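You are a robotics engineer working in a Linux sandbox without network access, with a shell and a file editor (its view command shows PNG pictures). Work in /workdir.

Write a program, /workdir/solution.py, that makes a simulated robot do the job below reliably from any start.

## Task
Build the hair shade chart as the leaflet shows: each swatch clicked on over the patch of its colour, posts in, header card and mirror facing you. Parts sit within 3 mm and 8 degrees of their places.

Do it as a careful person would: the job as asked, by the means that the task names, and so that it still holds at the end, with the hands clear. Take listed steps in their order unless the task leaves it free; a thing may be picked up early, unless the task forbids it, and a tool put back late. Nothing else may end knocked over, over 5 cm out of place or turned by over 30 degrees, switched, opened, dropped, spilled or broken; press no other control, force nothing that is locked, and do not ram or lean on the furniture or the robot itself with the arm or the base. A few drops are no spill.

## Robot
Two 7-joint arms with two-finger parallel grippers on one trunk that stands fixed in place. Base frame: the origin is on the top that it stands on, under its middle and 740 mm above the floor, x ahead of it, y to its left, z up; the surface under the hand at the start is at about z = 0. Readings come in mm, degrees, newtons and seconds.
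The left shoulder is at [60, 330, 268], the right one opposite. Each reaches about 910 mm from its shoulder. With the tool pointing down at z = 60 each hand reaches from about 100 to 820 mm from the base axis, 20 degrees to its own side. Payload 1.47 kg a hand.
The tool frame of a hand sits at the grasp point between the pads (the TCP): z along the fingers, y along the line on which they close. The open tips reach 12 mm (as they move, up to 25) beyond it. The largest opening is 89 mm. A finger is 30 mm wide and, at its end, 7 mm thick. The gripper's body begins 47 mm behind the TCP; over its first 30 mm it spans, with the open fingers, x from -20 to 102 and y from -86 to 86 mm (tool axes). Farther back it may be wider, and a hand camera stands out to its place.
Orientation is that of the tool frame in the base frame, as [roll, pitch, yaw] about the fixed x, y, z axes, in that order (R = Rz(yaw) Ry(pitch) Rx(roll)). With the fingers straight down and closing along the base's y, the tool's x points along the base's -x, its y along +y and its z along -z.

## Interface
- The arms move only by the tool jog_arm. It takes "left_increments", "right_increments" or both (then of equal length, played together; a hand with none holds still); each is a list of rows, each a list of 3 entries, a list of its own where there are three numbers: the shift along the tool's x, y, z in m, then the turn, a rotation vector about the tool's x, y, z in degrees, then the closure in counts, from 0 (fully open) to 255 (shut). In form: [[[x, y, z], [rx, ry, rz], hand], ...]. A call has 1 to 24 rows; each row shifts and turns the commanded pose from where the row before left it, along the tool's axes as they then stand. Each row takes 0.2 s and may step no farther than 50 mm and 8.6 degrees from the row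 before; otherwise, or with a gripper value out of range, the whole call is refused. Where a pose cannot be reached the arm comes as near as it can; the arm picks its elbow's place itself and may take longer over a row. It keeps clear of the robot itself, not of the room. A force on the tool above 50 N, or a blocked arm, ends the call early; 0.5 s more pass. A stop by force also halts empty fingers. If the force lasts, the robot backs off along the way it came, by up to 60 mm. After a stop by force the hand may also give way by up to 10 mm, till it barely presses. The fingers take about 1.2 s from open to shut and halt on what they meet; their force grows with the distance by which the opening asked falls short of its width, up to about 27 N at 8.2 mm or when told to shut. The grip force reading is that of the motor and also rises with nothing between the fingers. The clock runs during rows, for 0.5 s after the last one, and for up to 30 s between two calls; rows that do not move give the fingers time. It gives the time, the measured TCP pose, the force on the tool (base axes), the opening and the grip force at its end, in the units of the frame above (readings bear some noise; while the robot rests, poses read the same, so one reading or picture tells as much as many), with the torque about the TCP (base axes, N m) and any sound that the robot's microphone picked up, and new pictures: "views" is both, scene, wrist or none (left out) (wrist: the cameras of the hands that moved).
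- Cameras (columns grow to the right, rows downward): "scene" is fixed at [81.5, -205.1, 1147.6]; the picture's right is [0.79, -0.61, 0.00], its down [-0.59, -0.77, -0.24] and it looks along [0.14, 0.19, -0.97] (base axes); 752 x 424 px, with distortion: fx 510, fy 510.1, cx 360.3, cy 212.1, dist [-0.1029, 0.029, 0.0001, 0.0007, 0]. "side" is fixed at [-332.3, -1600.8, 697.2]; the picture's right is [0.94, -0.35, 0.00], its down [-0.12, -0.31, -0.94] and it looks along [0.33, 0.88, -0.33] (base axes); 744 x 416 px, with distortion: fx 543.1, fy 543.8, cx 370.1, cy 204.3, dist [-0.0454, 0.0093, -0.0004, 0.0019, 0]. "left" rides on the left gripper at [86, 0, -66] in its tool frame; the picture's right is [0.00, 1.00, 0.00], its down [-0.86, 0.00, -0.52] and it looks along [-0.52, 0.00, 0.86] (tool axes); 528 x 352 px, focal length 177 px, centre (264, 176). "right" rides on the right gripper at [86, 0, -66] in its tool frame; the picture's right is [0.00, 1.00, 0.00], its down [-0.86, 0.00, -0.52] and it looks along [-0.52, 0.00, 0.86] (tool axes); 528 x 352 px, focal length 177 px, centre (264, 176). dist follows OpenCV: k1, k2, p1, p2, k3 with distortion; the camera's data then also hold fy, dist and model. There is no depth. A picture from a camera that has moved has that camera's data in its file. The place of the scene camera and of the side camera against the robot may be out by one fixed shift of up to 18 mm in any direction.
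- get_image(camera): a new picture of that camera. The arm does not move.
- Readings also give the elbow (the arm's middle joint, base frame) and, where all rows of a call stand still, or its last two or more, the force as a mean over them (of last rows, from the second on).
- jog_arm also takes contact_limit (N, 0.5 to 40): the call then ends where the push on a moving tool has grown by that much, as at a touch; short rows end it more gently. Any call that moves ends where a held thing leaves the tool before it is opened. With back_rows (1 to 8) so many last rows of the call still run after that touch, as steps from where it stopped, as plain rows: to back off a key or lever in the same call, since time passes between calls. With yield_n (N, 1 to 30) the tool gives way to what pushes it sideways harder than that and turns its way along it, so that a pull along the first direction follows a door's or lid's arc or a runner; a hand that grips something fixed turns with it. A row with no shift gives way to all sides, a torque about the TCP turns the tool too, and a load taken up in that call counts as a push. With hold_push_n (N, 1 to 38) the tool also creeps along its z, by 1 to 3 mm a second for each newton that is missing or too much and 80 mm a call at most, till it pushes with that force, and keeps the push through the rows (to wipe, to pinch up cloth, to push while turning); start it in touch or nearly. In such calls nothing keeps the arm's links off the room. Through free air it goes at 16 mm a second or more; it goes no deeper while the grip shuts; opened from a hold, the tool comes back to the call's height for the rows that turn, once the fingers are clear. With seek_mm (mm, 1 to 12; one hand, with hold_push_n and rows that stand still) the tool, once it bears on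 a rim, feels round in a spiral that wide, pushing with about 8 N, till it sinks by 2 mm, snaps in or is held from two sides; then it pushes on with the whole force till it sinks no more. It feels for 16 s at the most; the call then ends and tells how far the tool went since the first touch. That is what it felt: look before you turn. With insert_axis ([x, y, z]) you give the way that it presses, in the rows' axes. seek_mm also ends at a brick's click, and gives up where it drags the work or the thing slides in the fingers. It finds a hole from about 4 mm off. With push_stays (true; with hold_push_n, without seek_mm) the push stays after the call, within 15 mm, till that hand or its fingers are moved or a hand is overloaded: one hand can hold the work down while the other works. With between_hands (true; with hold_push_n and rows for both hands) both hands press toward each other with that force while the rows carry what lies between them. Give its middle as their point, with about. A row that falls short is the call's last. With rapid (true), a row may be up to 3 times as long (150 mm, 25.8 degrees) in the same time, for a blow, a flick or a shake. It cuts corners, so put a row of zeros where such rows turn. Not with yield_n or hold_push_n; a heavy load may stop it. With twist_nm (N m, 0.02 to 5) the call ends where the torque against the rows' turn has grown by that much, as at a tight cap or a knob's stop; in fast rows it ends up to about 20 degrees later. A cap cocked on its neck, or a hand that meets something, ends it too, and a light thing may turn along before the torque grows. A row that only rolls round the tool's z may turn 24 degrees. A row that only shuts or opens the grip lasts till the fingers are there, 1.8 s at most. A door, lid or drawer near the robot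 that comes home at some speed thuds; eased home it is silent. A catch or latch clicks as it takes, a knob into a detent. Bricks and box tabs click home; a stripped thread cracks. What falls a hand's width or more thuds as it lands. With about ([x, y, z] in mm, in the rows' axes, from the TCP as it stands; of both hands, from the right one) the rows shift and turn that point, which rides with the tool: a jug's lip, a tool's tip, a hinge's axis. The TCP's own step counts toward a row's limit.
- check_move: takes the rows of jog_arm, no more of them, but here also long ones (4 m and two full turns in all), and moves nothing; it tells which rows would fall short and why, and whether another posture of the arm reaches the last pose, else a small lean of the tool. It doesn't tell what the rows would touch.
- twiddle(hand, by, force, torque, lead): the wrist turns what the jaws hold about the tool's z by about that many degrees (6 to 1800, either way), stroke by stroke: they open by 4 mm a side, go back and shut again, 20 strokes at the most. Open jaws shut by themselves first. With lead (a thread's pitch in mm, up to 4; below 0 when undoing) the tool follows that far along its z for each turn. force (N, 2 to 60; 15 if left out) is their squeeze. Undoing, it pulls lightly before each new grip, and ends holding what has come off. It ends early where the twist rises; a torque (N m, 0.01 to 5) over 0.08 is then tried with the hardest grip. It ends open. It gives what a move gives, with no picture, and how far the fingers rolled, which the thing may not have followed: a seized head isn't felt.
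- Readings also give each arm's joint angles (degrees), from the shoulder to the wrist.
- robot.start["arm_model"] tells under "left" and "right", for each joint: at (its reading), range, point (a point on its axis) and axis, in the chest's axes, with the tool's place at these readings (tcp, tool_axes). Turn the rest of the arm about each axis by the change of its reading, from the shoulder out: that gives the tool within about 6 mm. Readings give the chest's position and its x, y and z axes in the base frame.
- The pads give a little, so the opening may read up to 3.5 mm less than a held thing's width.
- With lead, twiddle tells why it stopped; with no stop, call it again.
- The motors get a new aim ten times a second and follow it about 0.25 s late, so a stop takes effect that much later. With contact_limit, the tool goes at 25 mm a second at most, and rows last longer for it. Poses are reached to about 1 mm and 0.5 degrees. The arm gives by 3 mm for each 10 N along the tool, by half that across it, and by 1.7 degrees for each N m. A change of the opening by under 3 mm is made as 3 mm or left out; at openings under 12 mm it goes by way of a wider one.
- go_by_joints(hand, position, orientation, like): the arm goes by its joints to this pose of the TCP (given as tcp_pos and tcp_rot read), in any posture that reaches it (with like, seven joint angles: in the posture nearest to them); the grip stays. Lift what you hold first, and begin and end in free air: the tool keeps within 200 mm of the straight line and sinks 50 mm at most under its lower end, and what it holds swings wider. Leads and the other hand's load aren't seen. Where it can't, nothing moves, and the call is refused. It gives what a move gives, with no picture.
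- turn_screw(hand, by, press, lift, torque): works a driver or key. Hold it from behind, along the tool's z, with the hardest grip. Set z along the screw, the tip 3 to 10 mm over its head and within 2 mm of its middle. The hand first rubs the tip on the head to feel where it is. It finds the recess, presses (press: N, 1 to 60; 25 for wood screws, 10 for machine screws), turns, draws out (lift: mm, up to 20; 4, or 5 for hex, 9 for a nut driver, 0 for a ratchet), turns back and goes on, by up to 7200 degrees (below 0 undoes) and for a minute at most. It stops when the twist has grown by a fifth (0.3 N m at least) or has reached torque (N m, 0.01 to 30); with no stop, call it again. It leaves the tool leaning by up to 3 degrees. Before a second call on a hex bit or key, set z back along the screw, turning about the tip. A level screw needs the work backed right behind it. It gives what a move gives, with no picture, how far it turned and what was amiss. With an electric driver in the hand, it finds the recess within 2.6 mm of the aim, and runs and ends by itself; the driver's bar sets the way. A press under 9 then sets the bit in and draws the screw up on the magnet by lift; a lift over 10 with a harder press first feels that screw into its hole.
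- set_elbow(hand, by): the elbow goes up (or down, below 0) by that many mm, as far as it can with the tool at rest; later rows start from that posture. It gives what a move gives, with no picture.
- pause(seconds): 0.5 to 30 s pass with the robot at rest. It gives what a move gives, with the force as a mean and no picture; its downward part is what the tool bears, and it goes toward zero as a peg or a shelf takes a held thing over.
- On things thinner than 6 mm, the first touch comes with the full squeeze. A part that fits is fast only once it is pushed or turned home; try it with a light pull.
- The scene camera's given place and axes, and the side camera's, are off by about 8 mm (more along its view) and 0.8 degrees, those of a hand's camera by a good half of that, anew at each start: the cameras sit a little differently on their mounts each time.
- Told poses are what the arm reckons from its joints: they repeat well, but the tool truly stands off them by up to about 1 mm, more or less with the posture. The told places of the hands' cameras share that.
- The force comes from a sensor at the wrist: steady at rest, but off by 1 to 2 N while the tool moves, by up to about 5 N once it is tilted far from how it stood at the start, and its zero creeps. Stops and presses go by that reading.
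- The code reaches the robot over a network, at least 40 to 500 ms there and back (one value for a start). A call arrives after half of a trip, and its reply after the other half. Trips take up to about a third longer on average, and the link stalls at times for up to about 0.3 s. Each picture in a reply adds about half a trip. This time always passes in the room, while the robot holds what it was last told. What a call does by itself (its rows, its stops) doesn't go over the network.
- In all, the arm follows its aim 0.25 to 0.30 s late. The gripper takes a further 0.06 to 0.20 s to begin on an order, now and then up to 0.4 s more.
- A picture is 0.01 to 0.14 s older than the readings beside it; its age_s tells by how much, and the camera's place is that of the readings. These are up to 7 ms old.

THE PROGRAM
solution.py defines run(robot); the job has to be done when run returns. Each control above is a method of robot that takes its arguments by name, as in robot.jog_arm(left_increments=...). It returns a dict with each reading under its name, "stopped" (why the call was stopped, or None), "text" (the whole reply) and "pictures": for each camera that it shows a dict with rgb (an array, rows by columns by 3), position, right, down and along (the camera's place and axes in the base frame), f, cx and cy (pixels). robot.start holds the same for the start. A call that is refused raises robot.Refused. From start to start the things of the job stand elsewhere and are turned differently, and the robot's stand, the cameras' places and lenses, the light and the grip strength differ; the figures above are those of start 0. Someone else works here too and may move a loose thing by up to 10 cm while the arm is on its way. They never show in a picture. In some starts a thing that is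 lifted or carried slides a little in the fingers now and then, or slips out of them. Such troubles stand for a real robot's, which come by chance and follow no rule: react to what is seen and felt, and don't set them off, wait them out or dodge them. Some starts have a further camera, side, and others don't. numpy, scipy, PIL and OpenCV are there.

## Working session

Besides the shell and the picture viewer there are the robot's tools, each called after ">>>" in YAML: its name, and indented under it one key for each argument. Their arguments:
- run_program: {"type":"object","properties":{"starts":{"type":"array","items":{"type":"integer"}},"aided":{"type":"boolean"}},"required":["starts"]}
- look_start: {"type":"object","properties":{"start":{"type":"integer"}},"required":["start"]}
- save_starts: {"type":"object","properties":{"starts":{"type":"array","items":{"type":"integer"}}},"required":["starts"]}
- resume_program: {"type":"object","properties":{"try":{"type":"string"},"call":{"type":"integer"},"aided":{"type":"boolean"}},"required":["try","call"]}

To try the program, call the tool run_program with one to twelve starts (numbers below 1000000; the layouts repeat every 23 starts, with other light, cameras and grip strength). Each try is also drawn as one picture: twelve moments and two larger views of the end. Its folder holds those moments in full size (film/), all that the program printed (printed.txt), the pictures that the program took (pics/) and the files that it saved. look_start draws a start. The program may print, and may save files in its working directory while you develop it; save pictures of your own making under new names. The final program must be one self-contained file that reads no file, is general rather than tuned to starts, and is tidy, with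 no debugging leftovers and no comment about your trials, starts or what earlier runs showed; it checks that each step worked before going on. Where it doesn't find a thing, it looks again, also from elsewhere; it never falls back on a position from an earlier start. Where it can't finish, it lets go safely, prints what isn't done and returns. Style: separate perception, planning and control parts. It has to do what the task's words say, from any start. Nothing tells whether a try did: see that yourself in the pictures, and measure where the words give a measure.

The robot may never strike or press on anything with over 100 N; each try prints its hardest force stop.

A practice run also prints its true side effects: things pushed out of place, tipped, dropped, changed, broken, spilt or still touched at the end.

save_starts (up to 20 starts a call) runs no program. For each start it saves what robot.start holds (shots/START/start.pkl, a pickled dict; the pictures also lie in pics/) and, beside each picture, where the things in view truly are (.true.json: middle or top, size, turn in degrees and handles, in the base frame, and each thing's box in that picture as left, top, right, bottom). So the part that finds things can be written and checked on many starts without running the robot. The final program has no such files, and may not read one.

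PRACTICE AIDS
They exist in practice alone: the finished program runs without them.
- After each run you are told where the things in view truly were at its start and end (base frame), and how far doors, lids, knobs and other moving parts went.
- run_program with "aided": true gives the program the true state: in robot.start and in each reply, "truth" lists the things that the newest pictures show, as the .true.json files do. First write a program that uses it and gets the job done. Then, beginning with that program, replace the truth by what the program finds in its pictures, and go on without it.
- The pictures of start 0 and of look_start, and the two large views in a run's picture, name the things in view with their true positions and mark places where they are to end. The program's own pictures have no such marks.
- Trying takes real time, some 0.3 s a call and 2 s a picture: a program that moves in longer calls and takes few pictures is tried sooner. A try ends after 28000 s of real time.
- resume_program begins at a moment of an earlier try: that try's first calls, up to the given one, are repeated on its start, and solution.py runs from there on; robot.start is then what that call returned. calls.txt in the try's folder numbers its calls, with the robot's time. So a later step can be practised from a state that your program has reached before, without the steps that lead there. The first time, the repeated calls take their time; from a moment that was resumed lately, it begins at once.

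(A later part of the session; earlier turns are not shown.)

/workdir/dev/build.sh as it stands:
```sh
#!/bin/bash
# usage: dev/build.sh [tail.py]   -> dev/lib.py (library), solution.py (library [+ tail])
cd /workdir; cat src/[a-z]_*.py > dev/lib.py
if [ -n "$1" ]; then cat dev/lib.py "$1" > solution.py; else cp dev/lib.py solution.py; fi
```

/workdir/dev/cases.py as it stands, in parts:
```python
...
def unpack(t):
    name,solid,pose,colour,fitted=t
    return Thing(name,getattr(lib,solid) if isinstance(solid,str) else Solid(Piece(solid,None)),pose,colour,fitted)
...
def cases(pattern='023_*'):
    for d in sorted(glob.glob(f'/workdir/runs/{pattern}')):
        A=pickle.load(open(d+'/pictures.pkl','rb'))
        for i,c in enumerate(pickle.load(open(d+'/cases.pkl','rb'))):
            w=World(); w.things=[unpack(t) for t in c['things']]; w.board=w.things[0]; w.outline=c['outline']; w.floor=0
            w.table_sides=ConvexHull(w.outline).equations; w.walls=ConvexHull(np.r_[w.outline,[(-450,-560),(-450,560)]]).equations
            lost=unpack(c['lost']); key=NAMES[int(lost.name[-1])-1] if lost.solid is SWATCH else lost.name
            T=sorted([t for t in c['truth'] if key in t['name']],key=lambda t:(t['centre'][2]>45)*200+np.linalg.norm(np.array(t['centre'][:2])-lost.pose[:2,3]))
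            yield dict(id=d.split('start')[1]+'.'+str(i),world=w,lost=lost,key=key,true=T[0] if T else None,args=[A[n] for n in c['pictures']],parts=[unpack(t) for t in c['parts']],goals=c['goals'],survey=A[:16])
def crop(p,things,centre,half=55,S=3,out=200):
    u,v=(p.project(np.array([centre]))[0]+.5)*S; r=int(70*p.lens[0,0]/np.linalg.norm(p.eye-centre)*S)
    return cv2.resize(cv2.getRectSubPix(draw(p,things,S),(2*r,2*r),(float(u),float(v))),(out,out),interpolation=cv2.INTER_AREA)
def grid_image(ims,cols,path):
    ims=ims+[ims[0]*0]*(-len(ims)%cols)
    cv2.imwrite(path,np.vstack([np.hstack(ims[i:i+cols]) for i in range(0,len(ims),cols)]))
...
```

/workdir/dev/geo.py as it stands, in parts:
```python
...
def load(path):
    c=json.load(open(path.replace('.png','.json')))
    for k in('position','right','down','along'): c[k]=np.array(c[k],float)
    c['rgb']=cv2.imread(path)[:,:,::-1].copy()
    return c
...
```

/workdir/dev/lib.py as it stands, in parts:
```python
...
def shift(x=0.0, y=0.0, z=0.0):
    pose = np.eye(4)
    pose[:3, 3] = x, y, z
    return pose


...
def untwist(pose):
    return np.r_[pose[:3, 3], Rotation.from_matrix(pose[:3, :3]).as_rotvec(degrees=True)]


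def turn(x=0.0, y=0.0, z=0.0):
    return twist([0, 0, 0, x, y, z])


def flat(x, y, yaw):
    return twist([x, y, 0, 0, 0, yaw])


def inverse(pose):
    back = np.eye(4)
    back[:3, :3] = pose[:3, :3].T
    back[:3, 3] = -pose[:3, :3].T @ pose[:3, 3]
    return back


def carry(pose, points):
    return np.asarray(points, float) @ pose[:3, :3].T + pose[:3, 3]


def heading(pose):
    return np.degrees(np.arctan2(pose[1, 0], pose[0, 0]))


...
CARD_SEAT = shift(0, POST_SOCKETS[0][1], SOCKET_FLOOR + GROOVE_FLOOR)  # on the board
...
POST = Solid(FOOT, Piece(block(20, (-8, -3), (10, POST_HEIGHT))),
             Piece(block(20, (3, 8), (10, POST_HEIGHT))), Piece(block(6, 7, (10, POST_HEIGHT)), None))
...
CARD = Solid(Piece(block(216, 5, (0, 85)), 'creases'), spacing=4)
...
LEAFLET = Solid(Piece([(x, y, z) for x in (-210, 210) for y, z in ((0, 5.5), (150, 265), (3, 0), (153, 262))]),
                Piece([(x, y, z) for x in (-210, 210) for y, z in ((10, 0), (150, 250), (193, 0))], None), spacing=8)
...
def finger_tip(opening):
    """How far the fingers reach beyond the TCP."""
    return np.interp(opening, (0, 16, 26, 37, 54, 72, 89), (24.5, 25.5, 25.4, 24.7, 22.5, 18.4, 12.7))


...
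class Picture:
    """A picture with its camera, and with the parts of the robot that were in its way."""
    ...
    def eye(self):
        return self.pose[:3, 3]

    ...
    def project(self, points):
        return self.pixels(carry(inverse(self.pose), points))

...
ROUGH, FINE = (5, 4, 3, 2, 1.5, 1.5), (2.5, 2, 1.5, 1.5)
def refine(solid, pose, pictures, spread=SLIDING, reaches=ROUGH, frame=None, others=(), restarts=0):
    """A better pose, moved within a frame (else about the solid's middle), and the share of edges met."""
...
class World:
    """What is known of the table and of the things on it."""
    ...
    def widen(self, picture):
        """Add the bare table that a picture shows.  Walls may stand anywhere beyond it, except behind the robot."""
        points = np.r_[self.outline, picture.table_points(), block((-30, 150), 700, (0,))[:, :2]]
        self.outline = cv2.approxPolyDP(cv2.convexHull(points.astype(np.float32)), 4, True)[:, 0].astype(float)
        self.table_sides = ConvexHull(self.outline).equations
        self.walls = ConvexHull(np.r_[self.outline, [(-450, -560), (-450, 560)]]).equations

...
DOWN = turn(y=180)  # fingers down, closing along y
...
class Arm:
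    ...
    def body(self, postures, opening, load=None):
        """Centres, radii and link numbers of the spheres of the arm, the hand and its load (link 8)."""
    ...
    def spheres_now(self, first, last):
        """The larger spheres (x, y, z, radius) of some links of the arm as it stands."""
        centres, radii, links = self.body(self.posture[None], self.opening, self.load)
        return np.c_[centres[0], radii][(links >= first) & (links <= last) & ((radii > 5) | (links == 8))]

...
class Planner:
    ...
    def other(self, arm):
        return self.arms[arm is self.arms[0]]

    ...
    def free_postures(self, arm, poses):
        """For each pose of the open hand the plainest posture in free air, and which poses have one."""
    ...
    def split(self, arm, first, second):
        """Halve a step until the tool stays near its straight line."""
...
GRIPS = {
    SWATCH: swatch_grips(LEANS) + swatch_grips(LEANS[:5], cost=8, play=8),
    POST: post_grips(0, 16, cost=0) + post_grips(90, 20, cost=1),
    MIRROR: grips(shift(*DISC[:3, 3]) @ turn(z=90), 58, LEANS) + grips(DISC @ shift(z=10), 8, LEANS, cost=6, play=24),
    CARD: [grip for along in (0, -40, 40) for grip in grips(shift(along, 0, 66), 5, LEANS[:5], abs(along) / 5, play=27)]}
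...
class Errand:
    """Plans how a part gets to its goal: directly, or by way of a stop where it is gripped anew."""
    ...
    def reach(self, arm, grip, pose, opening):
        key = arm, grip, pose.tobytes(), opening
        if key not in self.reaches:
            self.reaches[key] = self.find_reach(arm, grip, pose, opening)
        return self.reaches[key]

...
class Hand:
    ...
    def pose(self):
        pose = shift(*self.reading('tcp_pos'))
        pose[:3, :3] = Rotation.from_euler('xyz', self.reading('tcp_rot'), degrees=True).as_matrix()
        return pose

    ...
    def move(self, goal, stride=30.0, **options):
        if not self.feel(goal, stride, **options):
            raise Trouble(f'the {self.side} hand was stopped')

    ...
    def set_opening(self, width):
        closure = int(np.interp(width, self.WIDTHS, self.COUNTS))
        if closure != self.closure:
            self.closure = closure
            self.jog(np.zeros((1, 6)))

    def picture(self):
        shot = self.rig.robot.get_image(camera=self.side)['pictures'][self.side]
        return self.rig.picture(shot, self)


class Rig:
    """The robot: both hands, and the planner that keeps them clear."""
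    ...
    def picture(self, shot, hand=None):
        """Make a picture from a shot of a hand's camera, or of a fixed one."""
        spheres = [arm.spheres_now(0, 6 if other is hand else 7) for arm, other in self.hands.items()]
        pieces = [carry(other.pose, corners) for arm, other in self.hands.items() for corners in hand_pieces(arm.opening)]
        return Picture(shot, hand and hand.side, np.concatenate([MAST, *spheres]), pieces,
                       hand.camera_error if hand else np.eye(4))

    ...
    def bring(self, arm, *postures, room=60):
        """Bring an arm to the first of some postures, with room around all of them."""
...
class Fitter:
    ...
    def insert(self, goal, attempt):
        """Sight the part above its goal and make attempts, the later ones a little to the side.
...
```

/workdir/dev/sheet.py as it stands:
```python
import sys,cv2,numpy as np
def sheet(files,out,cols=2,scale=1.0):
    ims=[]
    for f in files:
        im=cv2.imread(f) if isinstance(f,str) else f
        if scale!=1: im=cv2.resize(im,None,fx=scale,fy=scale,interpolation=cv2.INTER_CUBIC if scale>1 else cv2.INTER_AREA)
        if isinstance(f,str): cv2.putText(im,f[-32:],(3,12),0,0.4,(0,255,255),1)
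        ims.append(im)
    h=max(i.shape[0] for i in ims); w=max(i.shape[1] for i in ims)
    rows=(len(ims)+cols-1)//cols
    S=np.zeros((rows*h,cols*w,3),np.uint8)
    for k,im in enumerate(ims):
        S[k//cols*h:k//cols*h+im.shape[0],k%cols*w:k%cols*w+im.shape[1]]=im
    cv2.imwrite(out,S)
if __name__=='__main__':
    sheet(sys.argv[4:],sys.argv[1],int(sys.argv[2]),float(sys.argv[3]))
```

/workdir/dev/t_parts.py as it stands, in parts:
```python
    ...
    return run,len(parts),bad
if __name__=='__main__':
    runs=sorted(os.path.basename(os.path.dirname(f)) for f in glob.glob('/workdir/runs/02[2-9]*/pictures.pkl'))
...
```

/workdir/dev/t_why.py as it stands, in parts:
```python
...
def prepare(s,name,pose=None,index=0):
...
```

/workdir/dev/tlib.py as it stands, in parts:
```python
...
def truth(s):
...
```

```bash
cd /workdir && sed -n '318,337p;368,379p;666,692p' runs/030_start128/log.txt | cut -c1-190
```

```text
SEARCH []
PLAN post [ 164.6 -337.6    0. ] h41.5 t0.0 left grip 16 lean 14 14  cost 19.6 = g6.6 p11.3 q0.0 -> [437.5 -22.    6. ] h-90.0 t0.0
  #223 439s jo l [327.6 138.3 232.7] F [-0.9  0.   0.2] T [-0.02, -0.05, -0.04] w 25.7    
  #224 441s go l [ 59.5 100.4 401.8] F [-0.1  0.5  0.4] T [-0.08, 0.02, -0.01] w 25.7    
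  #225 442s go l [ 60.4  76.9 630.2] F [-0.2 -0.9  0.5] T [0.15, -0.02, 0.0] w 25.7    
  #226 446s go r [ 279.6 -202.9  630. ] F [ 0.4 -0.5 -0.2] T [0.07, 0.03, 0.03] w 24.0    
  #227 448s go l [118.1 -59.  394.9] F [-0.1  0.4  0.4] T [-0.07, 0.01, -0.01] w 25.7    
  #228 450s go l [ 204.8 -276.7  214.7] F [0.5 0.2 0.1] T [-0.04, 0.08, -0.03] w 25.7    
  #229 451s go l [ 174.5 -329.2  154.7] F [-0.1  0.   0.2] T [-0.01, 0.0, -0.01] w 25.7    
  #230 picture 56 left [ 246.  -262.9  196.5]
     fit [-1.5  1.7  0.   0.   0.  -0.8] 0.94
     fit [2.9 1.7 0.  0.  0.  4.3] 0.65
  #231 452s jo l [ 172.3 -328.9  154.8] F [0.3 0.2 0.3] T [-0.04, 0.06, -0.02] w 25.7    
  #232 455s jo l [ 172.7 -328.8  110. ] F [0.6 0.2 0.6] T [-0.03, 0.09, -0.02] w 25.7 {'contact_limit': 5.0}   {'left hand out of reach, approached as far as the arm can': "row 2 (row 2: the
TROUBLE the fingers met something on their way to the post
TROUBLE the post slipped out
TROUBLE the post slipped out
  #233 456s jo l [ 172.  -328.3  169.5] F [0.3 0.2 0.3] T [-0.04, 0.04, -0.02] w 25.7    
SEARCH ['post']
  #234 458s jo l [ 172.  -328.5  169.7] F [0.2 0.3 0.3] T [-0.05, 0.03, -0.02] w 88.8    
PLAN post [ 163.9 -337.2    0. ] h-141.9 t0.0 left grip 16 lean 15 14  cost 20.7 = g6.6 p12.5 q0.0 -> [437.5 -22.    6. ] h-90.0 t0.0
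  #257 525s jo l [448.2 261.5 395.7] F [0.  0.4 0.3] T [-0.08, 0.03, -0.02] w 25.9    
  #258 527s go r [ 279.6 -203.   630.3] F [ 0.2 -0.6 -0.1] T [0.09, 0.02, 0.04] w 88.3    
  #259 529s go l [441.2 -68.5 303. ] F [0.3 0.2 0.2] T [-0.04, 0.07, -0.03] w 25.9    
  #260 531s go l [ 173.5 -329.7  155.1] F [0.2 0.1 0.2] T [-0.02, 0.05, -0.02] w 25.9    
  #261 picture 63 left [ 249.4 -267.6  197.4]
     fit [ 0.9 -0.8  0.   0.   0.   3.1] 0.77
     fit [-2.6 -1.1  0.   0.   0.   4.7] 0.62
  #262 532s jo l [ 173.2 -328.4  154.8] F [0.4 0.2 0.3] T [-0.03, 0.07, -0.02] w 25.9    
  #263 535s jo l [ 172.8 -328.2  110.3] F [0.4 0.3 0.3] T [-0.04, 0.06, -0.02] w 25.9 {'contact_limit': 5.0}   {'left hand out of reach, approached as far as the arm can': "row 2 (row 2: the
TROUBLE the fingers met something on their way to the post
TROUBLE the post slipped out
PLAN post [ 163.9 -337.     0. ] h-142.1 t0.0 left grip 16 lean 39 39  cost 29.2 = g16.1 p11.4 q0.0 -> [437.5 -22.    6. ] h-90.0 t0.0
  #450 1037s jo l [447.3 261.2 395.4] F [ 0.1  0.2 -0.4] T [-0.05, 0.04, -0.01] w 25.7    
  #451 1040s go r [ 280.2 -203.1  630.4] F [ 0.5 -0.3  0.4] T [0.05, 0.09, 0.03] w 88.3    
  #452 1042s go l [ 178.6 -325.3  151.7] F [ 1.1 -0.1  0. ] T [-0.02, 0.14, -0.1] w 25.7    
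  #453 picture 112 left [ 161.6 -339.4  256.6]
     fit [1.1 0.9 0.  0.  0.  0.4] 0.9
     fit [ 1.  -0.7  0.   0.   0.   0.4] 0.78
  #454 1044s jo l [ 178.2 -326.5  152. ] F [ 1.1 -0.1 -0.1] T [-0.02, 0.15, -0.1] w 25.7    
  #455 1047s jo l [ 178.5 -326.3   91.3] F [ 1.1 -0.2  0. ] T [0.0, 0.14, -0.1] w 25.7 {'contact_limit': 5.0}   
  #456 1048s jo l [ 178.5 -326.4   91.4] F [ 1.1 -0.2  0.3] T [-0.01, 0.14, -0.1] w 16.1    
  #457 1050s jo l [ 178.3 -326.3  143.5] F [ 1.  -0.3 -0.5] T [-0.01, 0.13, -0.1] w 16.1    
  #458 1051s go l [437.3  -1.2 149.8] F [-0.2 -1.1 -0.2] T [0.15, 0.0, 0.01] w 16.1    
  #459 1052s jo l [437.1  -2.9 150. ] F [-0.1 -1.3  0. ] T [0.16, 0.0, 0.0] w 16.1    
  #460 1055s go r [309.6 -21.5 232.9] F [-0.2 -1.1  0.4] T [0.13, 0.03, 0.11] w 88.3    
  #461 picture 113 left [438.6 -25.1 254.8]
  #462 picture 114 right [200.8 -19.  214.4]
   board offset [-0.1 -0.3 -0.   0.   0.   0. ]
   board offset [ 0.2  0.1 -0.1  0.   0.  -0.1]
   in hand 2 [ 0.9 -0.2 -1.1  0.2  0.5  0.6] 0.91 TRUE-EST [-0.   0.2 -0.6] 0.3
  #463 1057s jo l [438.  -3. 114.] F [-0.1 -1.3  0.1] T [0.17, 0.0, 0.0] w 16.1 {'contact_limit': 5.0}   
  #464 1059s jo l [438.6  -3.7  97.3] F [-1.3 -0.3  5.4] T [0.11, 0.06, -0.03] w 16.1 {'contact_limit': 8}   
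  #465 1061s jo l [438.6  -3.6  97.4] F [ 0.  -1.2  0.4] T [0.16, 0.01, -0.01] w 24.0    
  #466 1062s jo l [437.1  -3.3 154.3] F [-0.4 -1.2  0.4] T [0.15, -0.03, 0.02] w 24.0    
  #467 picture 115 left [439.  -26.4 258.8]
   board offset [-0.1  0.  -0.   0.   0.   0. ]
     fit [ 1.8 -0.9  0.   0.1 -0.  -0.1] 0.91
SITS post True
```

```bash
cd /workdir && grep -h "out of reach" runs/0*/log.txt | cut -c1-400 | sed 's/ F \[.*w / /' | head -20; grep -c "out of reach" runs/0*/log.txt | grep -v ":0"; sed -n '230,234p' runs/030_start128/calls.txt | cut -c1-600; grep PLAN runs/030_start128/log.txt | grep post
```

```text
  #30 60s jo l [ -22.3 -186.5  407. ] 18: the arm would meet the other arm; short by 3.0 mm and 1.0 degrees)'}
  #61 135s jo l [ 97.5 -66.6  65.5] 3: the arm would meet the other arm; short by 5.0 mm and 0.0 degrees)'}
  #123 269s jo l [  82.5 -153.4  234.4] 15: the arm would meet the other arm; short by 4.0 mm and 1.0 degrees)'}
  #22 41s jo r [144.  297.6 337.4] 22: the arm would meet the other arm; short by 4.0 mm and 0.0 degrees)'}
  #47 92s jo l [ 127.3 -149.4  336.1] 12: the arm would meet the other arm; short by 4.0 mm and 1.0 degrees)'}
  #85 162s jo l [  96.  -142.3  237.4] 2: the arm would meet the other arm; short by 5.0 mm and 0.0 degrees)'}
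  #228 387s jo l [  92.4 -141.9  208.3] 9: the arm would meet the other arm; short by 4.0 mm and 0.0 degrees)', 'stop
  #229 388s jo l [  92.6 -141.9  208.4] 1: the arm would meet the other arm; short by 5.0 mm and 0.0 degrees)', 'stop
  #238 396s jo r [ 399.1 -388.6  523.9] 1: the arm would meet the other arm; short by 7.0 mm and 1.0 degrees)', 'sto
  #258 423s jo l [  18.9 -104.4  306.7] 13: the arm would meet the other arm; short by 6.0 mm and 1.0 degrees)', 'st
  #269 437s jo l [  74.5 -157.5  326.7] 9: the arm would meet the other arm; short by 5.0 mm and 1.0 degrees)', 'stop
  #382 557s jo l [  67.7 -167.5  316.3] 2: the arm would meet the other arm; short by 4.0 mm and 1.0 degrees)', 'stop
  #436 651s jo l [  55.8 -163.9  246.2] 9: the arm would meet the other arm; short by 4.0 mm and 1.0 degrees)', 'stop
  #697 1146s jo l [ 157.7 -307.8  152.4] 15: the arm would meet the other arm; short by 8.0 mm and 1.0 degrees)', 'st
  #722 1194s jo l [ 178.  -297.3  149.7] 20: the arm would meet the other arm; short by 6.0 mm and 0.0 degrees)', 'st
  #28 53s jo l [ 201.4 -281.8  342.1] 5: the arm would meet the other arm; short by 4.0 mm and 1.0 degrees)'}
  #39 69s jo l [ 122.1 -144.   340.7] 7: the arm would meet the other arm; short by 4.0 mm and 0.0 degrees)'}
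  #71 141s jo l [138.5 -75.8 222.9] 9: the arm would meet the other arm; short by 7.0 mm and 1.0 degrees)'}
  #89 178s jo l [ 97.  -66.4  62.4] 4: the arm would meet the other arm; short by 28.0 mm and 0.0 degrees)'}
  #103 193s jo l [ 83.3 -90.1 179. ] 2: the arm would meet the other arm; short by 4.0 mm and 1.0 degrees)'}
runs/015_start3/log.txt:2
runs/017_start1/log.txt:1
runs/017_start17/log.txt:12
runs/017_start3/log.txt:8
runs/017_start4/log.txt:1
runs/019_start13/log.txt:9
runs/019_start6/log.txt:2
runs/022_start15/log.txt:1
runs/022_start2/log.txt:6
runs/022_start20/log.txt:4
runs/023_start18/log.txt:1
runs/023_start9/log.txt:1
runs/024_start7/log.txt:1
runs/025_start105/log.txt:2
runs/028_start11/log.txt:7
runs/028_start17/log.txt:1
runs/029_start17/log.txt:1
runs/030_start128/log.txt:8
230 451.5 s get_image
231 452.5 s jog_arm
232 455.1 s jog_arm
233 456.2 s jog_arm
234 458.0 s jog_arm
PLAN post [ 381.1 -255.4    0. ] h39.8 t0.0 right grip 16 lean 0 0  cost 5.0 = g0.0 p4.2 q0.0 -> [437.4 202.    6. ] h-90.0 t0.0
PLAN post [ 164.6 -337.6    0. ] h41.5 t0.0 left grip 16 lean 14 14  cost 19.6 = g6.6 p11.3 q0.0 -> [437.5 -22.    6. ] h-90.0 t0.0
PLAN post [ 163.9 -337.2    0. ] h-141.9 t0.0 left grip 16 lean 15 14  cost 20.7 = g6.6 p12.5 q0.0 -> [437.5 -22.    6. ] h-90.0 t0.0
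PLAN post [ 163.9 -337.2    0. ] h37.7 t0.0 left grip 16 lean 28 28  cost 23.7 = g10.4 p11.6 q0.0 -> [437.5 -22.    6. ] h-90.0 t0.0
PLAN post [ 163.8 -337.     0. ] h-142.4 t0.0 left grip 16 lean 28 28  cost 23.7 = g10.4 p11.6 q0.0 -> [437.5 -22.    6. ] h-90.0 t0.0
PLAN post [ 163.8 -337.3    0. ] h37.5 t0.0 left grip 16 lean 14 14  cost 27.0 = g6.6 p12.7 q0.0 -> [437.5 -22.    6. ] h-90.0 t0.0
PLAN post [ 163.9 -337.     0. ] h-141.8 t0.0 left grip 16 lean 14 14  cost 26.7 = g6.6 p12.5 q0.0 -> [437.5 -22.    6. ] h-90.0 t0.0
PLAN post [ 163.4 -337.3    0. ] h-142.6 t0.0 left grip 16 lean 40 40  cost 28.7 = g16.1 p10.9 q0.0 -> [437.5 -22.    6. ] h-90.0 t0.0
PLAN post [ 163.6 -337.2    0. ] h37.6 t0.0 left grip 16 lean 40 40  cost 28.5 = g16.1 p10.7 q0.0 -> [437.5 -22.    6. ] h-90.0 t0.0
PLAN post [ 163.9 -337.     0. ] h-142.1 t0.0 left grip 16 lean 39 39  cost 29.2 = g16.1 p11.4 q0.0 -> [437.5 -22.    6. ] h-90.0 t0.0
```

```bash
cd /workdir && sed -n '424,464p' runs/030_start120/log.txt | sed 's/ T \[[^]]*\]//' | cut -c1-150; cat > /tmp/t.py <<'EOF'
import sys; sys.path.insert(0,'/workdir/dev')
from tlib import *
raw=pickle.load(open('/workdir/runs/030_start120/pictures.pkl','rb'))
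L=dict(truth(120))['leaflet']
for i in range(64,80):
    p=Picture(*raw[i]); 
    print(i,p.eye.round(),round(refine(LEAFLET,L,[p],(1,1,0,0,0,.3),FINE)[1],2),round(refine(LEAFLET,flat(579,57,-138)@shift(y=-96),[p],(1,1,0,0,0,.3),FINE)[1],2))
EOF
python /tmp/t.py
```

```text
  #303 667s go l [ 284.1 -200.9  210.4] F [ 0.  -0.5 -0.6] w 88.3    
  #304 picture 68 left [ 170.5 -200.5  240. ]
  #305 672s go l [ 59.9  76.5 629.7] F [ 0.6 -0.3 -0.8] w 88.3    
  #306 674s go r [ 332.1 -214.6  217. ] F [-0.1 -0.6 -0.7] w 88.3    
  #307 picture 69 right [ 376.  -134.6  287.5]
  #308 678s go r [ 341.5 -203.9  285.2] F [ 0.1 -0.5 -0.9] w 88.3    
  #309 picture 70 right [ 389.1 -280.4  355.7]
   board offset [-1.9 -1.3  0.   0.  -0.   0.1]
   board offset [-0.  0.  0.  0.  0.  0.]
   board offset [ 0.1  0.7 -0.1  0.  -0.  -0. ]
STRAY post [ 347.5 -200.8    0. ] h125.7 t0.0 [0.0, 0.0, 1.0] 0.82 TRUE-EST [ 0.5 -1.2  0. ] 0.3
PLAN post [ 347.5 -200.8    0. ] h125.7 t0.0 left grip 20 lean 28 28  cost 17.6 = g11.4 p0.0 q4.6 -> [364.2  29.    6. ] h45.0 t0.0
  #310 693s jo l [ 59.9  76.5 629.6] F [ 0.7 -0.3 -0.8] w 29.5    
  #311 695s go r [ 288.4 -307.5  401.4] F [ 0.1 -0.4 -0.9] w 88.3    
  #312 696s go r [ 309.2 -374.6  629.9] F [-0.1 -0.2 -0.6] w 88.3    
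  #313 699s go l [ 334.8 -210.3  153.7] F [ 0.4 -0.1 -0.4] w 29.5    
  #314 picture 71 left [ 239.4 -276.7  170.7]
     fit [-1.4  1.5  0.   0.   0.   0.9] 0.83
     fit [1.6 1.5 0.  0.  0.  0.7] 0.65
  #315 701s jo l [ 334.1 -212.5  153.7] F [ 0.1 -0.3 -0.1] w 29.5    
  #316 704s jo l [ 334.1 -212.8   93.5] F [ 0.2 -0.3 -0.7] w 29.5 {'contact_limit': 5.0}   
  #317 706s jo l [ 334.2 -212.7   93.3] F [ 0.2 -0.4 -0.8] w 19.9    
  #318 708s jo l [ 334.5 -212.6  145.7] F [ 0.3 -0.8 -1. ] w 19.9    
  #319 713s go l [353.3  40.  151.5] F [ 0.5 -0.4 -1.1] w 19.9    
  #320 714s jo l [353.3  39.8 151.5] F [ 0.8 -0.6 -1.1] w 19.9    
  #321 716s go r [ 309.4 -286.4  629.9] F [ 0.2 -0.3 -0.6] w 88.3    
  #322 719s go r [363.9 -38.3 197. ] F [ 0.5 -0.7 -1.4] w 88.3    
  #323 picture 72 left [272.3 122.2 169.2]
  #324 picture 73 right [ 366.  -151.2  183.3]
   board offset [-0.3 -0.5 -0.2 -0.  -0.   0. ]
   board offset [-0.1  0.4 -0.   0.  -0.  -0. ]
   in hand 2 [ 1.6 -0.1  1.  -0.1 -1.1 -0. ] 0.73 TRUE-EST [-0.2 -1.  -1.1] -0.0
  #325 723s jo l [354.1  38.8 119.6] F [ 0.2 -0.7 -0.7] w 19.9 {'contact_limit': 5.0}   
  #326 725s jo l [354.3  38.8 102.4] F [ 0.3 -0.2  2.6] w 19.9 {'contact_limit': 8}   
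  #327 726s jo l [353.7  39.3  99.9] F [ 0.6  0.  -0.5] w 28.1    
  #328 728s jo l [354.1  39.1 160.1] F [ 0.3 -0.4 -1.1] w 28.1    
  #329 picture 74 left [273.3 120.8 179.1]
   board offset [-0.5 -0.6 -0.2 -0.  -0.   0. ]
     fit [-1.5  0.5 -0.   0.1  0.5 -0.7] 0.51
SITS post True
PLAN header card [685.7 316.6   4.3] h-134.9 t3.0 left grip 5 lean 3 0  cost 1.6 = g0.0 p0.0 q0.0 -> [443.4 108.2  41.5] h-135.0 t0.0
64 [279. 116. 162.] 0.94 0.14
65 [ 367. -151.  185.] 1.0 0.33
66 [278. 117. 162.] 0.94 0.14
67 [ 367. -151.  185.] 1.0 0.21
68 [ 171. -200.  240.] 0.99 0.28
69 [ 376. -135.  288.] 0.93 0.0
70 [ 389. -280.  356.] 0.96 0.4
71 [ 239. -277.  171.] 0.97 0.42
72 [272. 122. 169.] 0.17 0.29
73 [ 366. -151.  183.] 0.07 0.97
74 [273. 121. 179.] 0.14 0.36
75 [761. 373. 216.] 0.35 0.87
76 [528. 254. 241.] 0.19 0.62
77 [446. -57. 246.] 0.48 0.99
78 [300. 190. 246.] 0.31 0.62
79 [239. 225. 282.] 0.4 0.78
```

```bash
cd /workdir && grep -h "out of reach" runs/030_start128/log.txt | cut -c1-50,100-260; cat > /tmp/t.py <<'EOF'
import sys; sys.path.insert(0,'/workdir/dev')
from t_why import *
w,rig,part,goals=prepare(128%23,'post',None,1)
print(part.pose[:3,3],heading(part.pose))
arm=rig.planner.arms[0]; pl=rig.planner
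e=Errand(pl,part); rows=[]
for a in pl.arms:
  for g in GRIPS[POST]:
    r=e.reach(a,g,part.pose,g.opening)
    if r:
        C,R,L=a.body(r.postures[3:5],g.opening); o=np.r_[pl.trunk,pl.other(a).spheres_now(0,1)]
        d=cdist(C[1],o[:,:3])-o[:,3]-R[:,None]; d[L<3]=999; i,j=np.unravel_index(d.argmin(),d.shape)
        T=part.pose@g.tool
        print(a.side,g.width,g.opening,'cost',round(g.cost,1),round(r.cost,1),T[:3,3].round(),'z',T[:3,2].round(2),'x',T[:3,0].round(2),'gap',d.min().round(1),'hand sphere',carry(inverse(T),C[1][i]).round(),R[i],'trunk',o[j].round())
EOF
python /tmp/t.py
```

```text
  #232 455s jo l [ 172.7 -328.8  110. ] F [0.6 0.2it': 5.0}   {'left hand out of reach, approached as far as the arm can': "row 2 (row 2: the arm would meet the robot's body; short by 15.0 mm and 0.0 degrees)"}
  #263 535s jo l [ 172.8 -328.2  110.3] F [0.4 0.3it': 5.0}   {'left hand out of reach, approached as far as the arm can': "row 2 (row 2: the arm would meet the robot's body; short by 15.0 mm and 0.0 degrees)"}
  #289 606s jo l [ 176.1 -325.5  103.3] F [0.7 0.1it': 5.0}   {'left hand out of reach, approached as far as the arm can': "row 2 (row 2: the arm would meet the robot's body; short by 10.0 mm and 0.0 degrees)"}
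  #318 683s jo l [ 175.4 -326.2  105.1] F [0.9 0.2it': 5.0}   {'left hand out of reach, approached as far as the arm can': "row 2 (row 2: the arm would meet the robot's body; short by 11.0 mm and 0.0 degrees)"}
  #345 758s jo l [ 172.3 -328.4  111.3] F [0.7 0.2it': 5.0}   {'left hand out of reach, approached as far as the arm can': "row 2 (row 2: the arm would meet the robot's body; short by 16.0 mm and 0.0 degrees)"}
  #375 837s jo l [ 172.7 -328.9  108.7] F [0.6 0.1it': 5.0}   {'left hand out of reach, approached as far as the arm can': "row 2 (row 2: the arm would meet the robot's body; short by 14.0 mm and 0.0 degrees)"}
  #404 914s jo l [ 177.  -325.2  101.1] F [ 1.2 -0it': 5.0}   {'left hand out of reach, approached as far as the arm can': "row 2 (row 2: the arm would meet the robot's body; short by 9.0 mm and 0.0 degrees)"}
  #429 981s jo l [ 177.3 -325.    99.6] F [ 1.1 -0it': 5.0}   {'left hand out of reach, approached as far as the arm can': "row 2 (row 2: the arm would meet the robot's body; short by 8.0 mm and 0.0 degrees)"}
[ 164. -337.    0.] -141.0
left 16 26 cost 6.6 12.5 [ 174. -329.   95.] z [-0.2  -0.16 -0.97] x [ 0.75  0.61 -0.26] gap 9.1 hand sphere [-15. -19.  24.] 1.0 trunk [  72. -330.   70.   64.]
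left 16 26 cost 10.4 12.0 [ 177. -327.   94.] z [-0.36 -0.3  -0.88] x [ 0.69  0.56 -0.47] gap 9.0 hand sphere [-15. -19.  24.] 1.0 trunk [  72. -330.   70.   64.]
left 16 26 cost 16.1 10.6 [ 179. -325.   92.] z [-0.5  -0.4  -0.77] x [ 0.6   0.48 -0.64] gap 9.7 hand sphere [-15. -19.  24.] 1.0 trunk [  72. -330.   70.   64.]
left 16 26 cost 16.1 11.4 [ 179. -325.   92.] z [-0.5  -0.4  -0.77] x [-0.6  -0.48  0.64] gap 9.7 hand sphere [15. 19. 24.] 1.0 trunk [  72. -330.   70.   64.]
left 16 26 cost 23.8 7.8 [ 180. -324.   90.] z [-0.61 -0.5  -0.62] x [-0.48 -0.39  0.79] gap 11.1 hand sphere [15. 19. 24.] 1.0 trunk [  72. -330.   70.   64.]
right 16 26 cost 16.1 15.4 [ 179. -325.   92.] z [-0.5  -0.4  -0.77] x [ 0.6   0.48 -0.64] gap 9.7 hand sphere [-15. -19.  24.] 1.0 trunk [  72. -330.   70.   64.]
right 16 26 cost 16.1 19.2 [ 179. -325.   92.] z [-0.5  -0.4  -0.77] x [-0.6  -0.48  0.64] gap 9.7 hand sphere [15. 19. 24.] 1.0 trunk [  72. -330.   70.   64.]
right 20 30 cost 17.1 22.2 [ 176. -352.   92.] z [-0.4   0.5  -0.77] x [-0.48  0.6   0.64] gap 8.0 hand sphere [ 15. -21.  24.] 1.0 trunk [  72. -330.   70.   64.]
right 20 30 cost 17.1 19.1 [ 176. -352.   92.] z [-0.4   0.5  -0.77] x [ 0.48 -0.6  -0.64] gap 8.0 hand sphere [-15.  21.  24.] 1.0 trunk [  72. -330.   70.   64.]
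```

```bash
cd /workdir && cat > /tmp/tail.py <<'EOF'


import re, pickle
def run(robot):
    world = World(); rig = Rig(robot, world); pl = rig.planner
    start = robot.start['pictures']
    for p in [rig.picture(start[h.side], h) for h in rig.hands.values()] + [rig.picture(start['scene'])]: world.widen(p)
    for hand in rig.hands.values():
        hand.move(shift(z=max(0, world.TALLEST + 40 - hand.pose[2, 3])) @ hand.pose)
    out = []
    for arm in pl.arms:
        hand = rig.hands[arm]
        for name, centre in (('own', arm.foot), ('other', pl.other(arm).foot), ('mast', np.zeros(3))):
            for theta in (0, 45, -45, 90, -90):
                tool = lambda r, z: shift(*centre) @ turn(z=theta) @ shift(r, 0, z) @ turn(y=35) @ shift(15) @ DOWN @ turn(z=180) @ shift(z=-finger_tip(26))
                top = tool(190, 330)
                q, ok = pl.free_postures(arm, top[None])
                if not ok[0]: continue
                try:
                    hand.set_opening(26); rig.bring(arm, q[0])
                except Trouble: continue
                res = []
                for z in (15, 30, 50, 70, 85, 100, 120):
                    poses = [hand.aim, tool(190, z), tool(30, z)]
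                    rows = [untwist(inverse(a) @ b) for a, b in zip(poses, poses[1:])]
                    r = robot.check_move(**{arm.side + '_increments': [[(s[:3] / 1000).tolist(), s[3:].tolist(), hand.closure] for s in rows]})
                    m = re.findall(r'row (\d)[^;]*?: ([^;]*); short by ([\d.]+)', r['text'])
                    res.append((z, [(a, b[-12:], 30 + float(c)) for a, b, c in m])); out.append((arm.side, name, theta, z, m, r['text']))
                print(arm.side, name, theta, ' | '.join(f"{z}:" + ','.join(f'{a}{b[-4:]} {c:.0f}' for a, b, c in m) for z, m in res))
    print(out[0][-1])
    pickle.dump(out, open('probe.pkl', 'wb'))
EOF
dev/build.sh /tmp/tail.py
```

```text
(no output)
```

>>> run_program:
  starts: [0]
  aided: true

```text
start 0: the program ran to its end; ended at 101 s after 150 calls; force stops 0; side effects: none; picture: runs/031_start0/film.png
truly, at the start (base frame, mm): grooved post middle [225.0, -215.0, 52.0], turned -11.0 degrees; grooved post middle [461.0, -350.0, 52.0], turned -124.0 degrees; header card middle [465.0, 310.0, 47.0], turned -90.0 degrees; small mirror middle [589.0, -289.0, 47.0], turned 21.0 degrees; black hair swatch middle [472.0, -456.0, 9.0], turned -130.0 degrees; brown hair swatch middle [329.0, 352.0, 9.0], turned -166.0 degrees; gold hair swatch middle [441.0, -236.0, 9.0], turned 128.0 degrees; silver hair swatch middle [88.0, 68.0, 9.0], turned -16.0 degrees; purple hair swatch middle [266.0, -268.0, 9.0], turned 89.0 degrees; red hair swatch middle [70.0, 209.0, 9.0], turned 39.0 degrees; orange hair swatch middle [377.0, 209.0, 9.0], turned -136.0 degrees; pink hair swatch middle [300.0, -369.0, 9.0], turned 99.0 degrees; leaflet middle [652.0, 20.0, 133.0], turned -93.0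 degrees; sealed tint gloves carton middle [680.0, -550.0, 45.0], turned -82.0 degrees
truly, at the end (base frame, mm): grooved post middle [225.0, -215.0, 52.0], turned -11.0 degrees; grooved post middle [461.0, -350.0, 52.0], turned -124.0 degrees; header card middle [465.0, 310.0, 47.0], turned -90.0 degrees; small mirror middle [589.0, -289.0, 47.0], turned 21.0 degrees; black hair swatch middle [472.0, -456.0, 9.0], turned -130.0 degrees; brown hair swatch middle [329.0, 352.0, 9.0], turned -166.0 degrees; gold hair swatch middle [441.0, -236.0, 9.0], turned 128.0 degrees; silver hair swatch middle [88.0, 68.0, 9.0], turned -16.0 degrees; purple hair swatch middle [266.0, -268.0, 9.0], turned 89.0 degrees; red hair swatch middle [70.0, 209.0, 9.0], turned 39.0 degrees; orange hair swatch middle [377.0, 209.0, 9.0], turned -136.0 degrees; pink hair swatch middle [300.0, -369.0, 9.0], turned 99.0 degrees
left own 0 15:2body 71 | 30:2body 81 | 50:2body 84 | 70:2body 84 | 85:2body 84 | 100:2body 73 | 120:2body 73
left own -45 15:2body 68 | 30:2body 78 | 50:2body 80 | 70:2body 80 | 85:2body 80 | 100:2body 69 | 120:2body 69
left own -90 15:1body 55 | 30:1body 39 | 50:2body 70 | 70:2body 70 | 85:2body 70 | 100:2body 66 | 120:2body 66
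left other 45 15:2body 66 | 30:2body 78 | 50:2body 80 | 70:2body 80 | 85:2body 80 | 100:2body 68 | 120:2body 68
left other 90 15:1body 55 | 30:1body 41 | 50:2der) 153 | 70:2der) 166 | 85:2der) 168 | 100:2der) 164 | 120:2body 66
left mast 0 15:2body 44 | 30:2body 53 | 50:2body 50 | 70: | 85: | 100: | 120:
left mast 45 15:2body 44 | 30:2body 52 | 50:2body 50 | 70: | 85: | 100: | 120:
left mast -45 15:2body 44 | 30:2body 53 | 50:2body 50 | 70: | 85: | 100: | 120:
right own 0 15:2body 70 | 30:2body 81 | 50:2body 84 | 70:2body 84 | 85:2body 84 | 100:2body 73 | 120:2body 73
right own 45 15:2body 66 | 30:2body 78 | 50:2body 80 | 70:2body 80 | 85:2body 80 | 100:2body 68 | 120:2body 68
right own -45 15:2body 68 | 30:2body 78 | 50:2body 80 | 70:2body 80 | 85:2body 80 | 100:2body 73 | 120:2body 73
right own 90 15:1body 55 | 30:1body 39 | 50:2body 69 | 70:2body 69 | 85:2body 69 | 100:2body 66 | 120:2body 66
right other -45 15:2body 68 | 30:2body 78 | 50:2body 80 | 70:2body 80 | 85:2body 80 | 100:2body 68 | 120:2body 68
right other -90 15:1body 55 | 30:1body 39 | 50:2der) 153 | 70:2der) 166 | 85:2der) 168 | 100:2der) 165 | 120:2 arm 99
right mast 0 15:2body 44 | 30:2body 53 | 50:2body 49 | 70: | 85: | 100: | 120:
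right mast 45 15:2body 44 | 30:2body 53 | 50:2body 49 | 70: | 85: | 100: | 120:
right mast -45 15:2body 44 | 30:2body 52 | 50:2body 49 | 70: | 85: | 100: | 120:
left hand would fall short: row 2 (row 2: the arm would meet the robot's body; short by 41.0 mm and 0.0 degrees; no clear posture reaches the last pose from here)
```

```bash
cd /workdir && grep -c "meet the robot" runs/0*/log.txt | grep -v ":0"; grep -h "meet the robot" runs/0[012]*/log.txt | cut -c1-50,100-260 | head; sed -n '60,160p' runs/030_start125/log.txt | sed 's/ T \[[^]]*\]//' | grep -v "board offset\| go " | cut -c1-210
```

```text
runs/017_start3/log.txt:1
runs/019_start13/log.txt:6
runs/019_start6/log.txt:2
runs/022_start15/log.txt:1
runs/022_start2/log.txt:6
runs/022_start20/log.txt:1
runs/025_start105/log.txt:2
runs/030_start128/log.txt:8
  #281 522s jo r [150.4 240.8  45.6] F [-0.3  0.  t': 5.0}   {'right hand out of reach, approached as far as the arm can': "row 4 (row 4: the arm would meet the robot's body; short by 14.0 mm and 0.0 degrees)"}
  #313 627s jo l [ 167.5 -334.   112.5] F [-0.9  0imit': 5.0}   {'left hand out of reach, approached as far as the arm can': "row 2 (row 2: the arm would meet the robot's body; short by 6.0 mm and 0.0 degrees)"}
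  #334 664s jo l [ 168.2 -333.6  113.2] F [-0.5  0limit': 5.0}   {'left hand out of reach, approached as far as the arm can': "row 2 (row 2: the arm would meet the robot's body; short by 5.0 mm and 0.0 degrees)"
  #359 701s jo l [ 169.1 -332.5  111.1] F [-1.4  0imit': 5.0}   {'left hand out of reach, approached as far as the arm can': "row 2 (row 2: the arm would meet the robot's body; short by 5.0 mm and 0.0 degrees)"}
  #376 727s jo l [ 169.1 -332.4  110.7] F [-1.4  0limit': 5.0}   {'left hand out of reach, approached as far as the arm can': "row 2 (row 2: the arm would meet the robot's body; short by 5.0 mm and 0.0 degrees)"
  #399 764s jo l [ 167.2 -334.2  113.3] F [-0.7  0limit': 5.0}   {'left hand out of reach, approached as far as the arm can': "row 2 (row 2: the arm would meet the robot's body; short by 6.0 mm and 0.0 degrees)"
  #422 804s jo l [ 171.7 -330.5  106.6] F [-2.   0limit': 5.0}   {'left hand out of reach, approached as far as the arm can': "row 3 (row 3: the arm would meet the robot's body; short by 20.0 mm and 0.0 degrees)
  #114 230s jo r [157.4 361.8  58. ] F [0.3 0.4 0.5.0}   {'right hand out of reach, approached as far as the arm can': "row 4 (row 4: the arm would meet the robot's body; short by 7.0 mm and 0.0 degrees)"}
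  #133 266s jo r [165.8 326.5 105.9] F [0.2 0.6 0.5.0}   {'right hand out of reach, approached as far as the arm can': "row 2 (row 2: the arm would meet the robot's body; short by 11.0 mm and 0.0 degrees)"}
  #25 64s jo r [-30.8  99.6 639.9] F [-0.4 -1.4  0 out of reach, approached as far as the arm can': "row 8 (row 8: the arm would meet the robot's body; short by 15.0 mm and 1.0 degrees)"}
  #49 116s jo l [309.4 374.1 629.8] F [ 0.1 -0.3  0.2] w 41.3    
  #53 picture 21 left [ 137.2 -200.   212.4]
     fit [1.9 0.3 0.  0.  0.  0.1] 0.91
  #54 127s jo l [ 157.3 -117.9  147.5] F [-0.2 -0.2  0.3] w 41.3    
  #55 133s jo l [ 156.7 -118.2   28.5] F [ 0.3 -0.3  0.9] w 41.3 {'contact_limit': 5.0}   
  #56 135s jo l [ 156.6 -118.1   28.5] F [ 0.4 -0.2  1.2] w 25.9    
  #57 136s jo l [ 156.1 -118.1   80.6] F [ 0.1 -0.5  0.2] w 25.9    
TROUBLE the left arm was stopped on its way
TROUBLE the swatch for patch 1 slipped out
TROUBLE the swatch for patch 1 slipped out
  #59 140s jo l [315.1  12.6  93.3] F [ 0.  -0.3  0. ] w 33.9    
  #60 142s jo l [314.8  12.7 153.3] F [ 0.7 -0.2  0.1] w 33.9    
SEARCH ['swatch for patch 1']
  #61 143s jo l [315.1  12.4 153.2] F [ 0.6 -0.2  0.3] w 88.5    
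  #63 picture 22 left [235.7 -35.6 279.2]
  #65 picture 23 left [454.5   0.1 238.8]
  #68 picture 24 right [217.7 143.1 238.1]
STRAY swatch for patch 1 [310.8 -73.9  31.1] h119.4 t26.3 [0.44, 0.02, -0.9] 0.84 TRUE-EST [-0.6  0.1  0.6] 0.6
  #70 picture 25 right [290.9  57.2 204.8]
  #72 picture 26 right [ 405.9 -154.5  204.9]
  #74 picture 27 right [ 164.9 -148.   205.4]
STRAY swatch for patch 1 [310.9 -73.9  31.3] h119.5 t27.3 [0.46, 0.03, -0.89] 0.86 TRUE-EST [-0.6 -0.1  0.4] 0.5
PLAN swatch for patch 1 [310.9 -73.9  31.3] h119.5 t27.3 left grip 0 lean 0 0 DRAG cost 1.2 = g0.0 p0.0 q0.0 -> [ 280.2 -147.8   31.3] h119.5 t27.3
  #75 198s jo l [309.4 374.  630.3] F [ 0.  -0.1  0.4] w 0.0    
  #79 picture 28 left [225.1 -70.5 210.8]
     fit [-0.5  0.5 -0.2 -0.1 -0.   0.2] 0.8
  #80 208s jo l [309.1 -70.4 146.5] F [ 0.1 -0.4  0.1] w 0.0    
  #81 212s jo l [309.8 -70.1  61.9] F [-0.4  0.1  0.7] w 0.0 {'contact_limit': 5.0}   
  #82 213s jo l [309.9 -70.1  61.9] F [-0.1  0.   0.7] w 0.0 {'contact_limit': 3}  row 2: the force on the tool changed by as much as was asked; the comm 
  #83 218s jo l [ 277.8 -144.3   26.7] F [-0.1 -0.4  0.3] w 0.0 {'hold_push_n': 5}   
  #85 221s jo l [ 278.5 -143.8  147.4] F [ 0.  -0.3  0.2] w 0.0    
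SEARCH ['swatch for patch 1']
  #86 223s jo l [ 278.7 -144.   147.1] F [ 0.3 -0.2  0.3] w 88.9    
  #88 picture 29 left [ 186.4 -156.7  279.6]
  #91 picture 30 right [339.5 -16.6 238.3]
  #93 picture 31 right [ 333.3 -297.8  237.6]
STRAY swatch for patch 1 [311.2 -75.2  30.6] h109.2 t23.4 [0.4, 0.0, -0.92] 0.9 TRUE-EST [-0.9 -0.2 -0.3] -0.2
  #95 picture 32 right [ 352.9 -201.3  205.4]
  #97 picture 33 right [321.4 -25.7 241.2]
  #99 picture 34 right [147.6 -75.9 205. ]
STRAY swatch for patch 1 [311.3 -75.1  30.5] h109.0 t23.9 [0.4, -0.0, -0.91] 0.88 TRUE-EST [-0.9 -0.3 -0.3] -0.0
PLAN swatch for patch 1 [311.3 -75.1  30.5] h109.0 t23.9 left grip 0 lean 0 0 DRAG cost 1.2 = g0.0 p0.0 q0.0 -> [ 280.7 -149.    30.5] h109.0 t23.9
  #100 275s jo l [309.2 285.8 629.9] F [ 0.1 -0.5  0.2] w 0.0    
  #103 picture 35 left [226.7 -72.4 211.2]
     fit [-0.5  0.5 -0.2 -0.1  0.   0.2] 0.82
  #104 283s jo l [310.9 -72.  146.8] F [ 0.4 -0.1  0.4] w 0.0    
  #105 287s jo l [310.8 -72.   60.4] F [ 0.  -0.1  0.5] w 0.0 {'contact_limit': 5.0}   
  #106 288s jo l [310.6 -71.9  60. ] F [0.1 0.3 0.4] w 0.0 {'contact_limit': 3}  row 2: the force on the tool changed by as much as was asked; the comm 
  #107 293s jo l [ 279.8 -146.1   25.3] F [ 0.5 -0.3  0.1] w 0.0 {'hold_push_n': 5}   
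  #109 296s jo l [ 278.8 -145.2  145.8] F [0.1 0.1 0.3] w 0.0    
SEARCH ['swatch for patch 1']
  #110 298s jo l [ 279.  -145.5  145.6] F [-0.1 -0.4  0.2] w 88.9    
  #112 picture 36 left [ 186.3 -154.5  279.2]
  #114 picture 37 left [ 292.1 -214.7  278.9]
  #116 picture 38 left [335.4 -16.6 238.4]
STRAY swatch for patch 1 [309.8 -75.2  20.5] h-77.7 t23.2 [-0.37, -0.14, 0.92] 0.63 TRUE-EST [-2.5  4.7 -9.3] -0.3
  #118 picture 39 left [356.1  32.3 206.3]
```

```bash
cd /workdir && cat > /tmp/t.py <<'EOF'
import sys; sys.path.insert(0,'/workdir/dev')
from cases import *
raw=pickle.load(open('/workdir/runs/030_start125/pictures.pkl','rb'))
log=open('/workdir/runs/030_start125/log.txt').read().split('\n')
ims=[]
for line in (97,133,167):
    ids=[int(m) for l in log[line-12:line] for m in re.findall(r'picture (\d+)',l)][-3:]
    for i in ids:
        p=Picture(*raw[i]); ims.append(crop(p,[],np.array([290,-80,25.]),out=330))
grid_image(ims,3,'/tmp/s.png')
EOF
python /tmp/t.py
```

```text
(no output)
```

View /tmp/s.png

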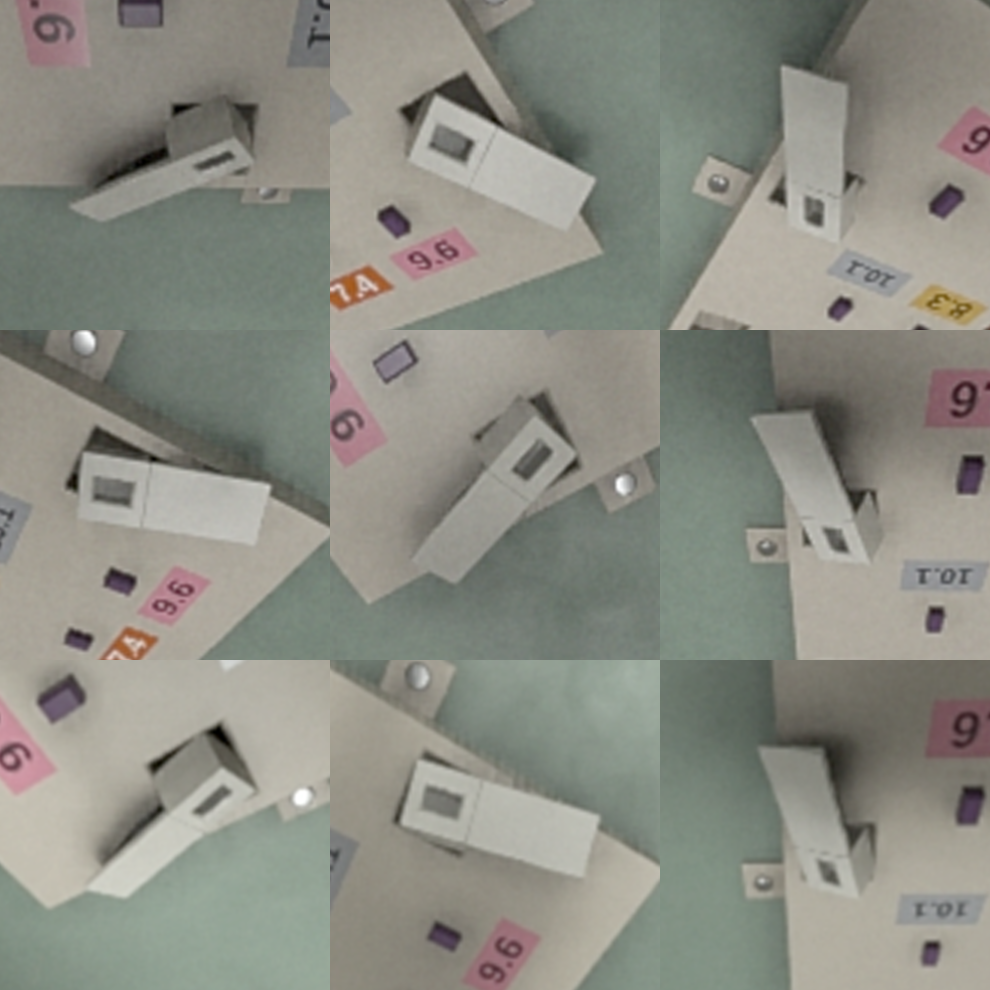

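```bash
cd /workdir && cat > dev/drops.py <<'EOF'
from cases import *
import os
def drops(pattern='030_*'):
    for d in sorted(glob.glob(f'/workdir/runs/{pattern}')):
        if not os.path.exists(d+'/drop.pkl'): continue
        c=pickle.load(open(d+'/drop.pkl','rb')); A=pickle.load(open(d+'/pictures.pkl','rb'))
        w=World(); w.things=[unpack(t) for t in c['things']]; w.board=w.things[0]; w.outline=c['outline']; w.floor=0
        w.table_sides=ConvexHull(w.outline).equations; w.walls=ConvexHull(np.r_[w.outline,[(-450,-560),(-450,560)]]).equations
        yield dict(id=d.split('start')[1],world=w,lost=unpack(c['lost']),args=A[c['first']:])
if __name__=='__main__':
    ims=[]
    for c in drops():
        if c['id'] in ('120','130','122','131'): continue
        m=carry(c['world'].board.pose@CARD_SEAT,CARD.middle)
        for i in (0,3,4,5):
            p=Picture(*c['args'][i]); u,v=p.project(m[None])[0]
            im=cv2.getRectSubPix(((p.rgb[:,:,::-1]/255)**.7*255).astype(np.uint8),(200,130),(float(u),float(v))); im=cv2.resize(im,(340,221),interpolation=cv2.INTER_CUBIC)
            cv2.putText(im,c['id'],(3,15),0,.5,(0,255,255)); ims.append(im)
    grid_image(ims,4,'/tmp/s.png')
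EOF
dev/build.sh dev/tail_log.py; python dev/drops.py
```

```text
(no output)
```

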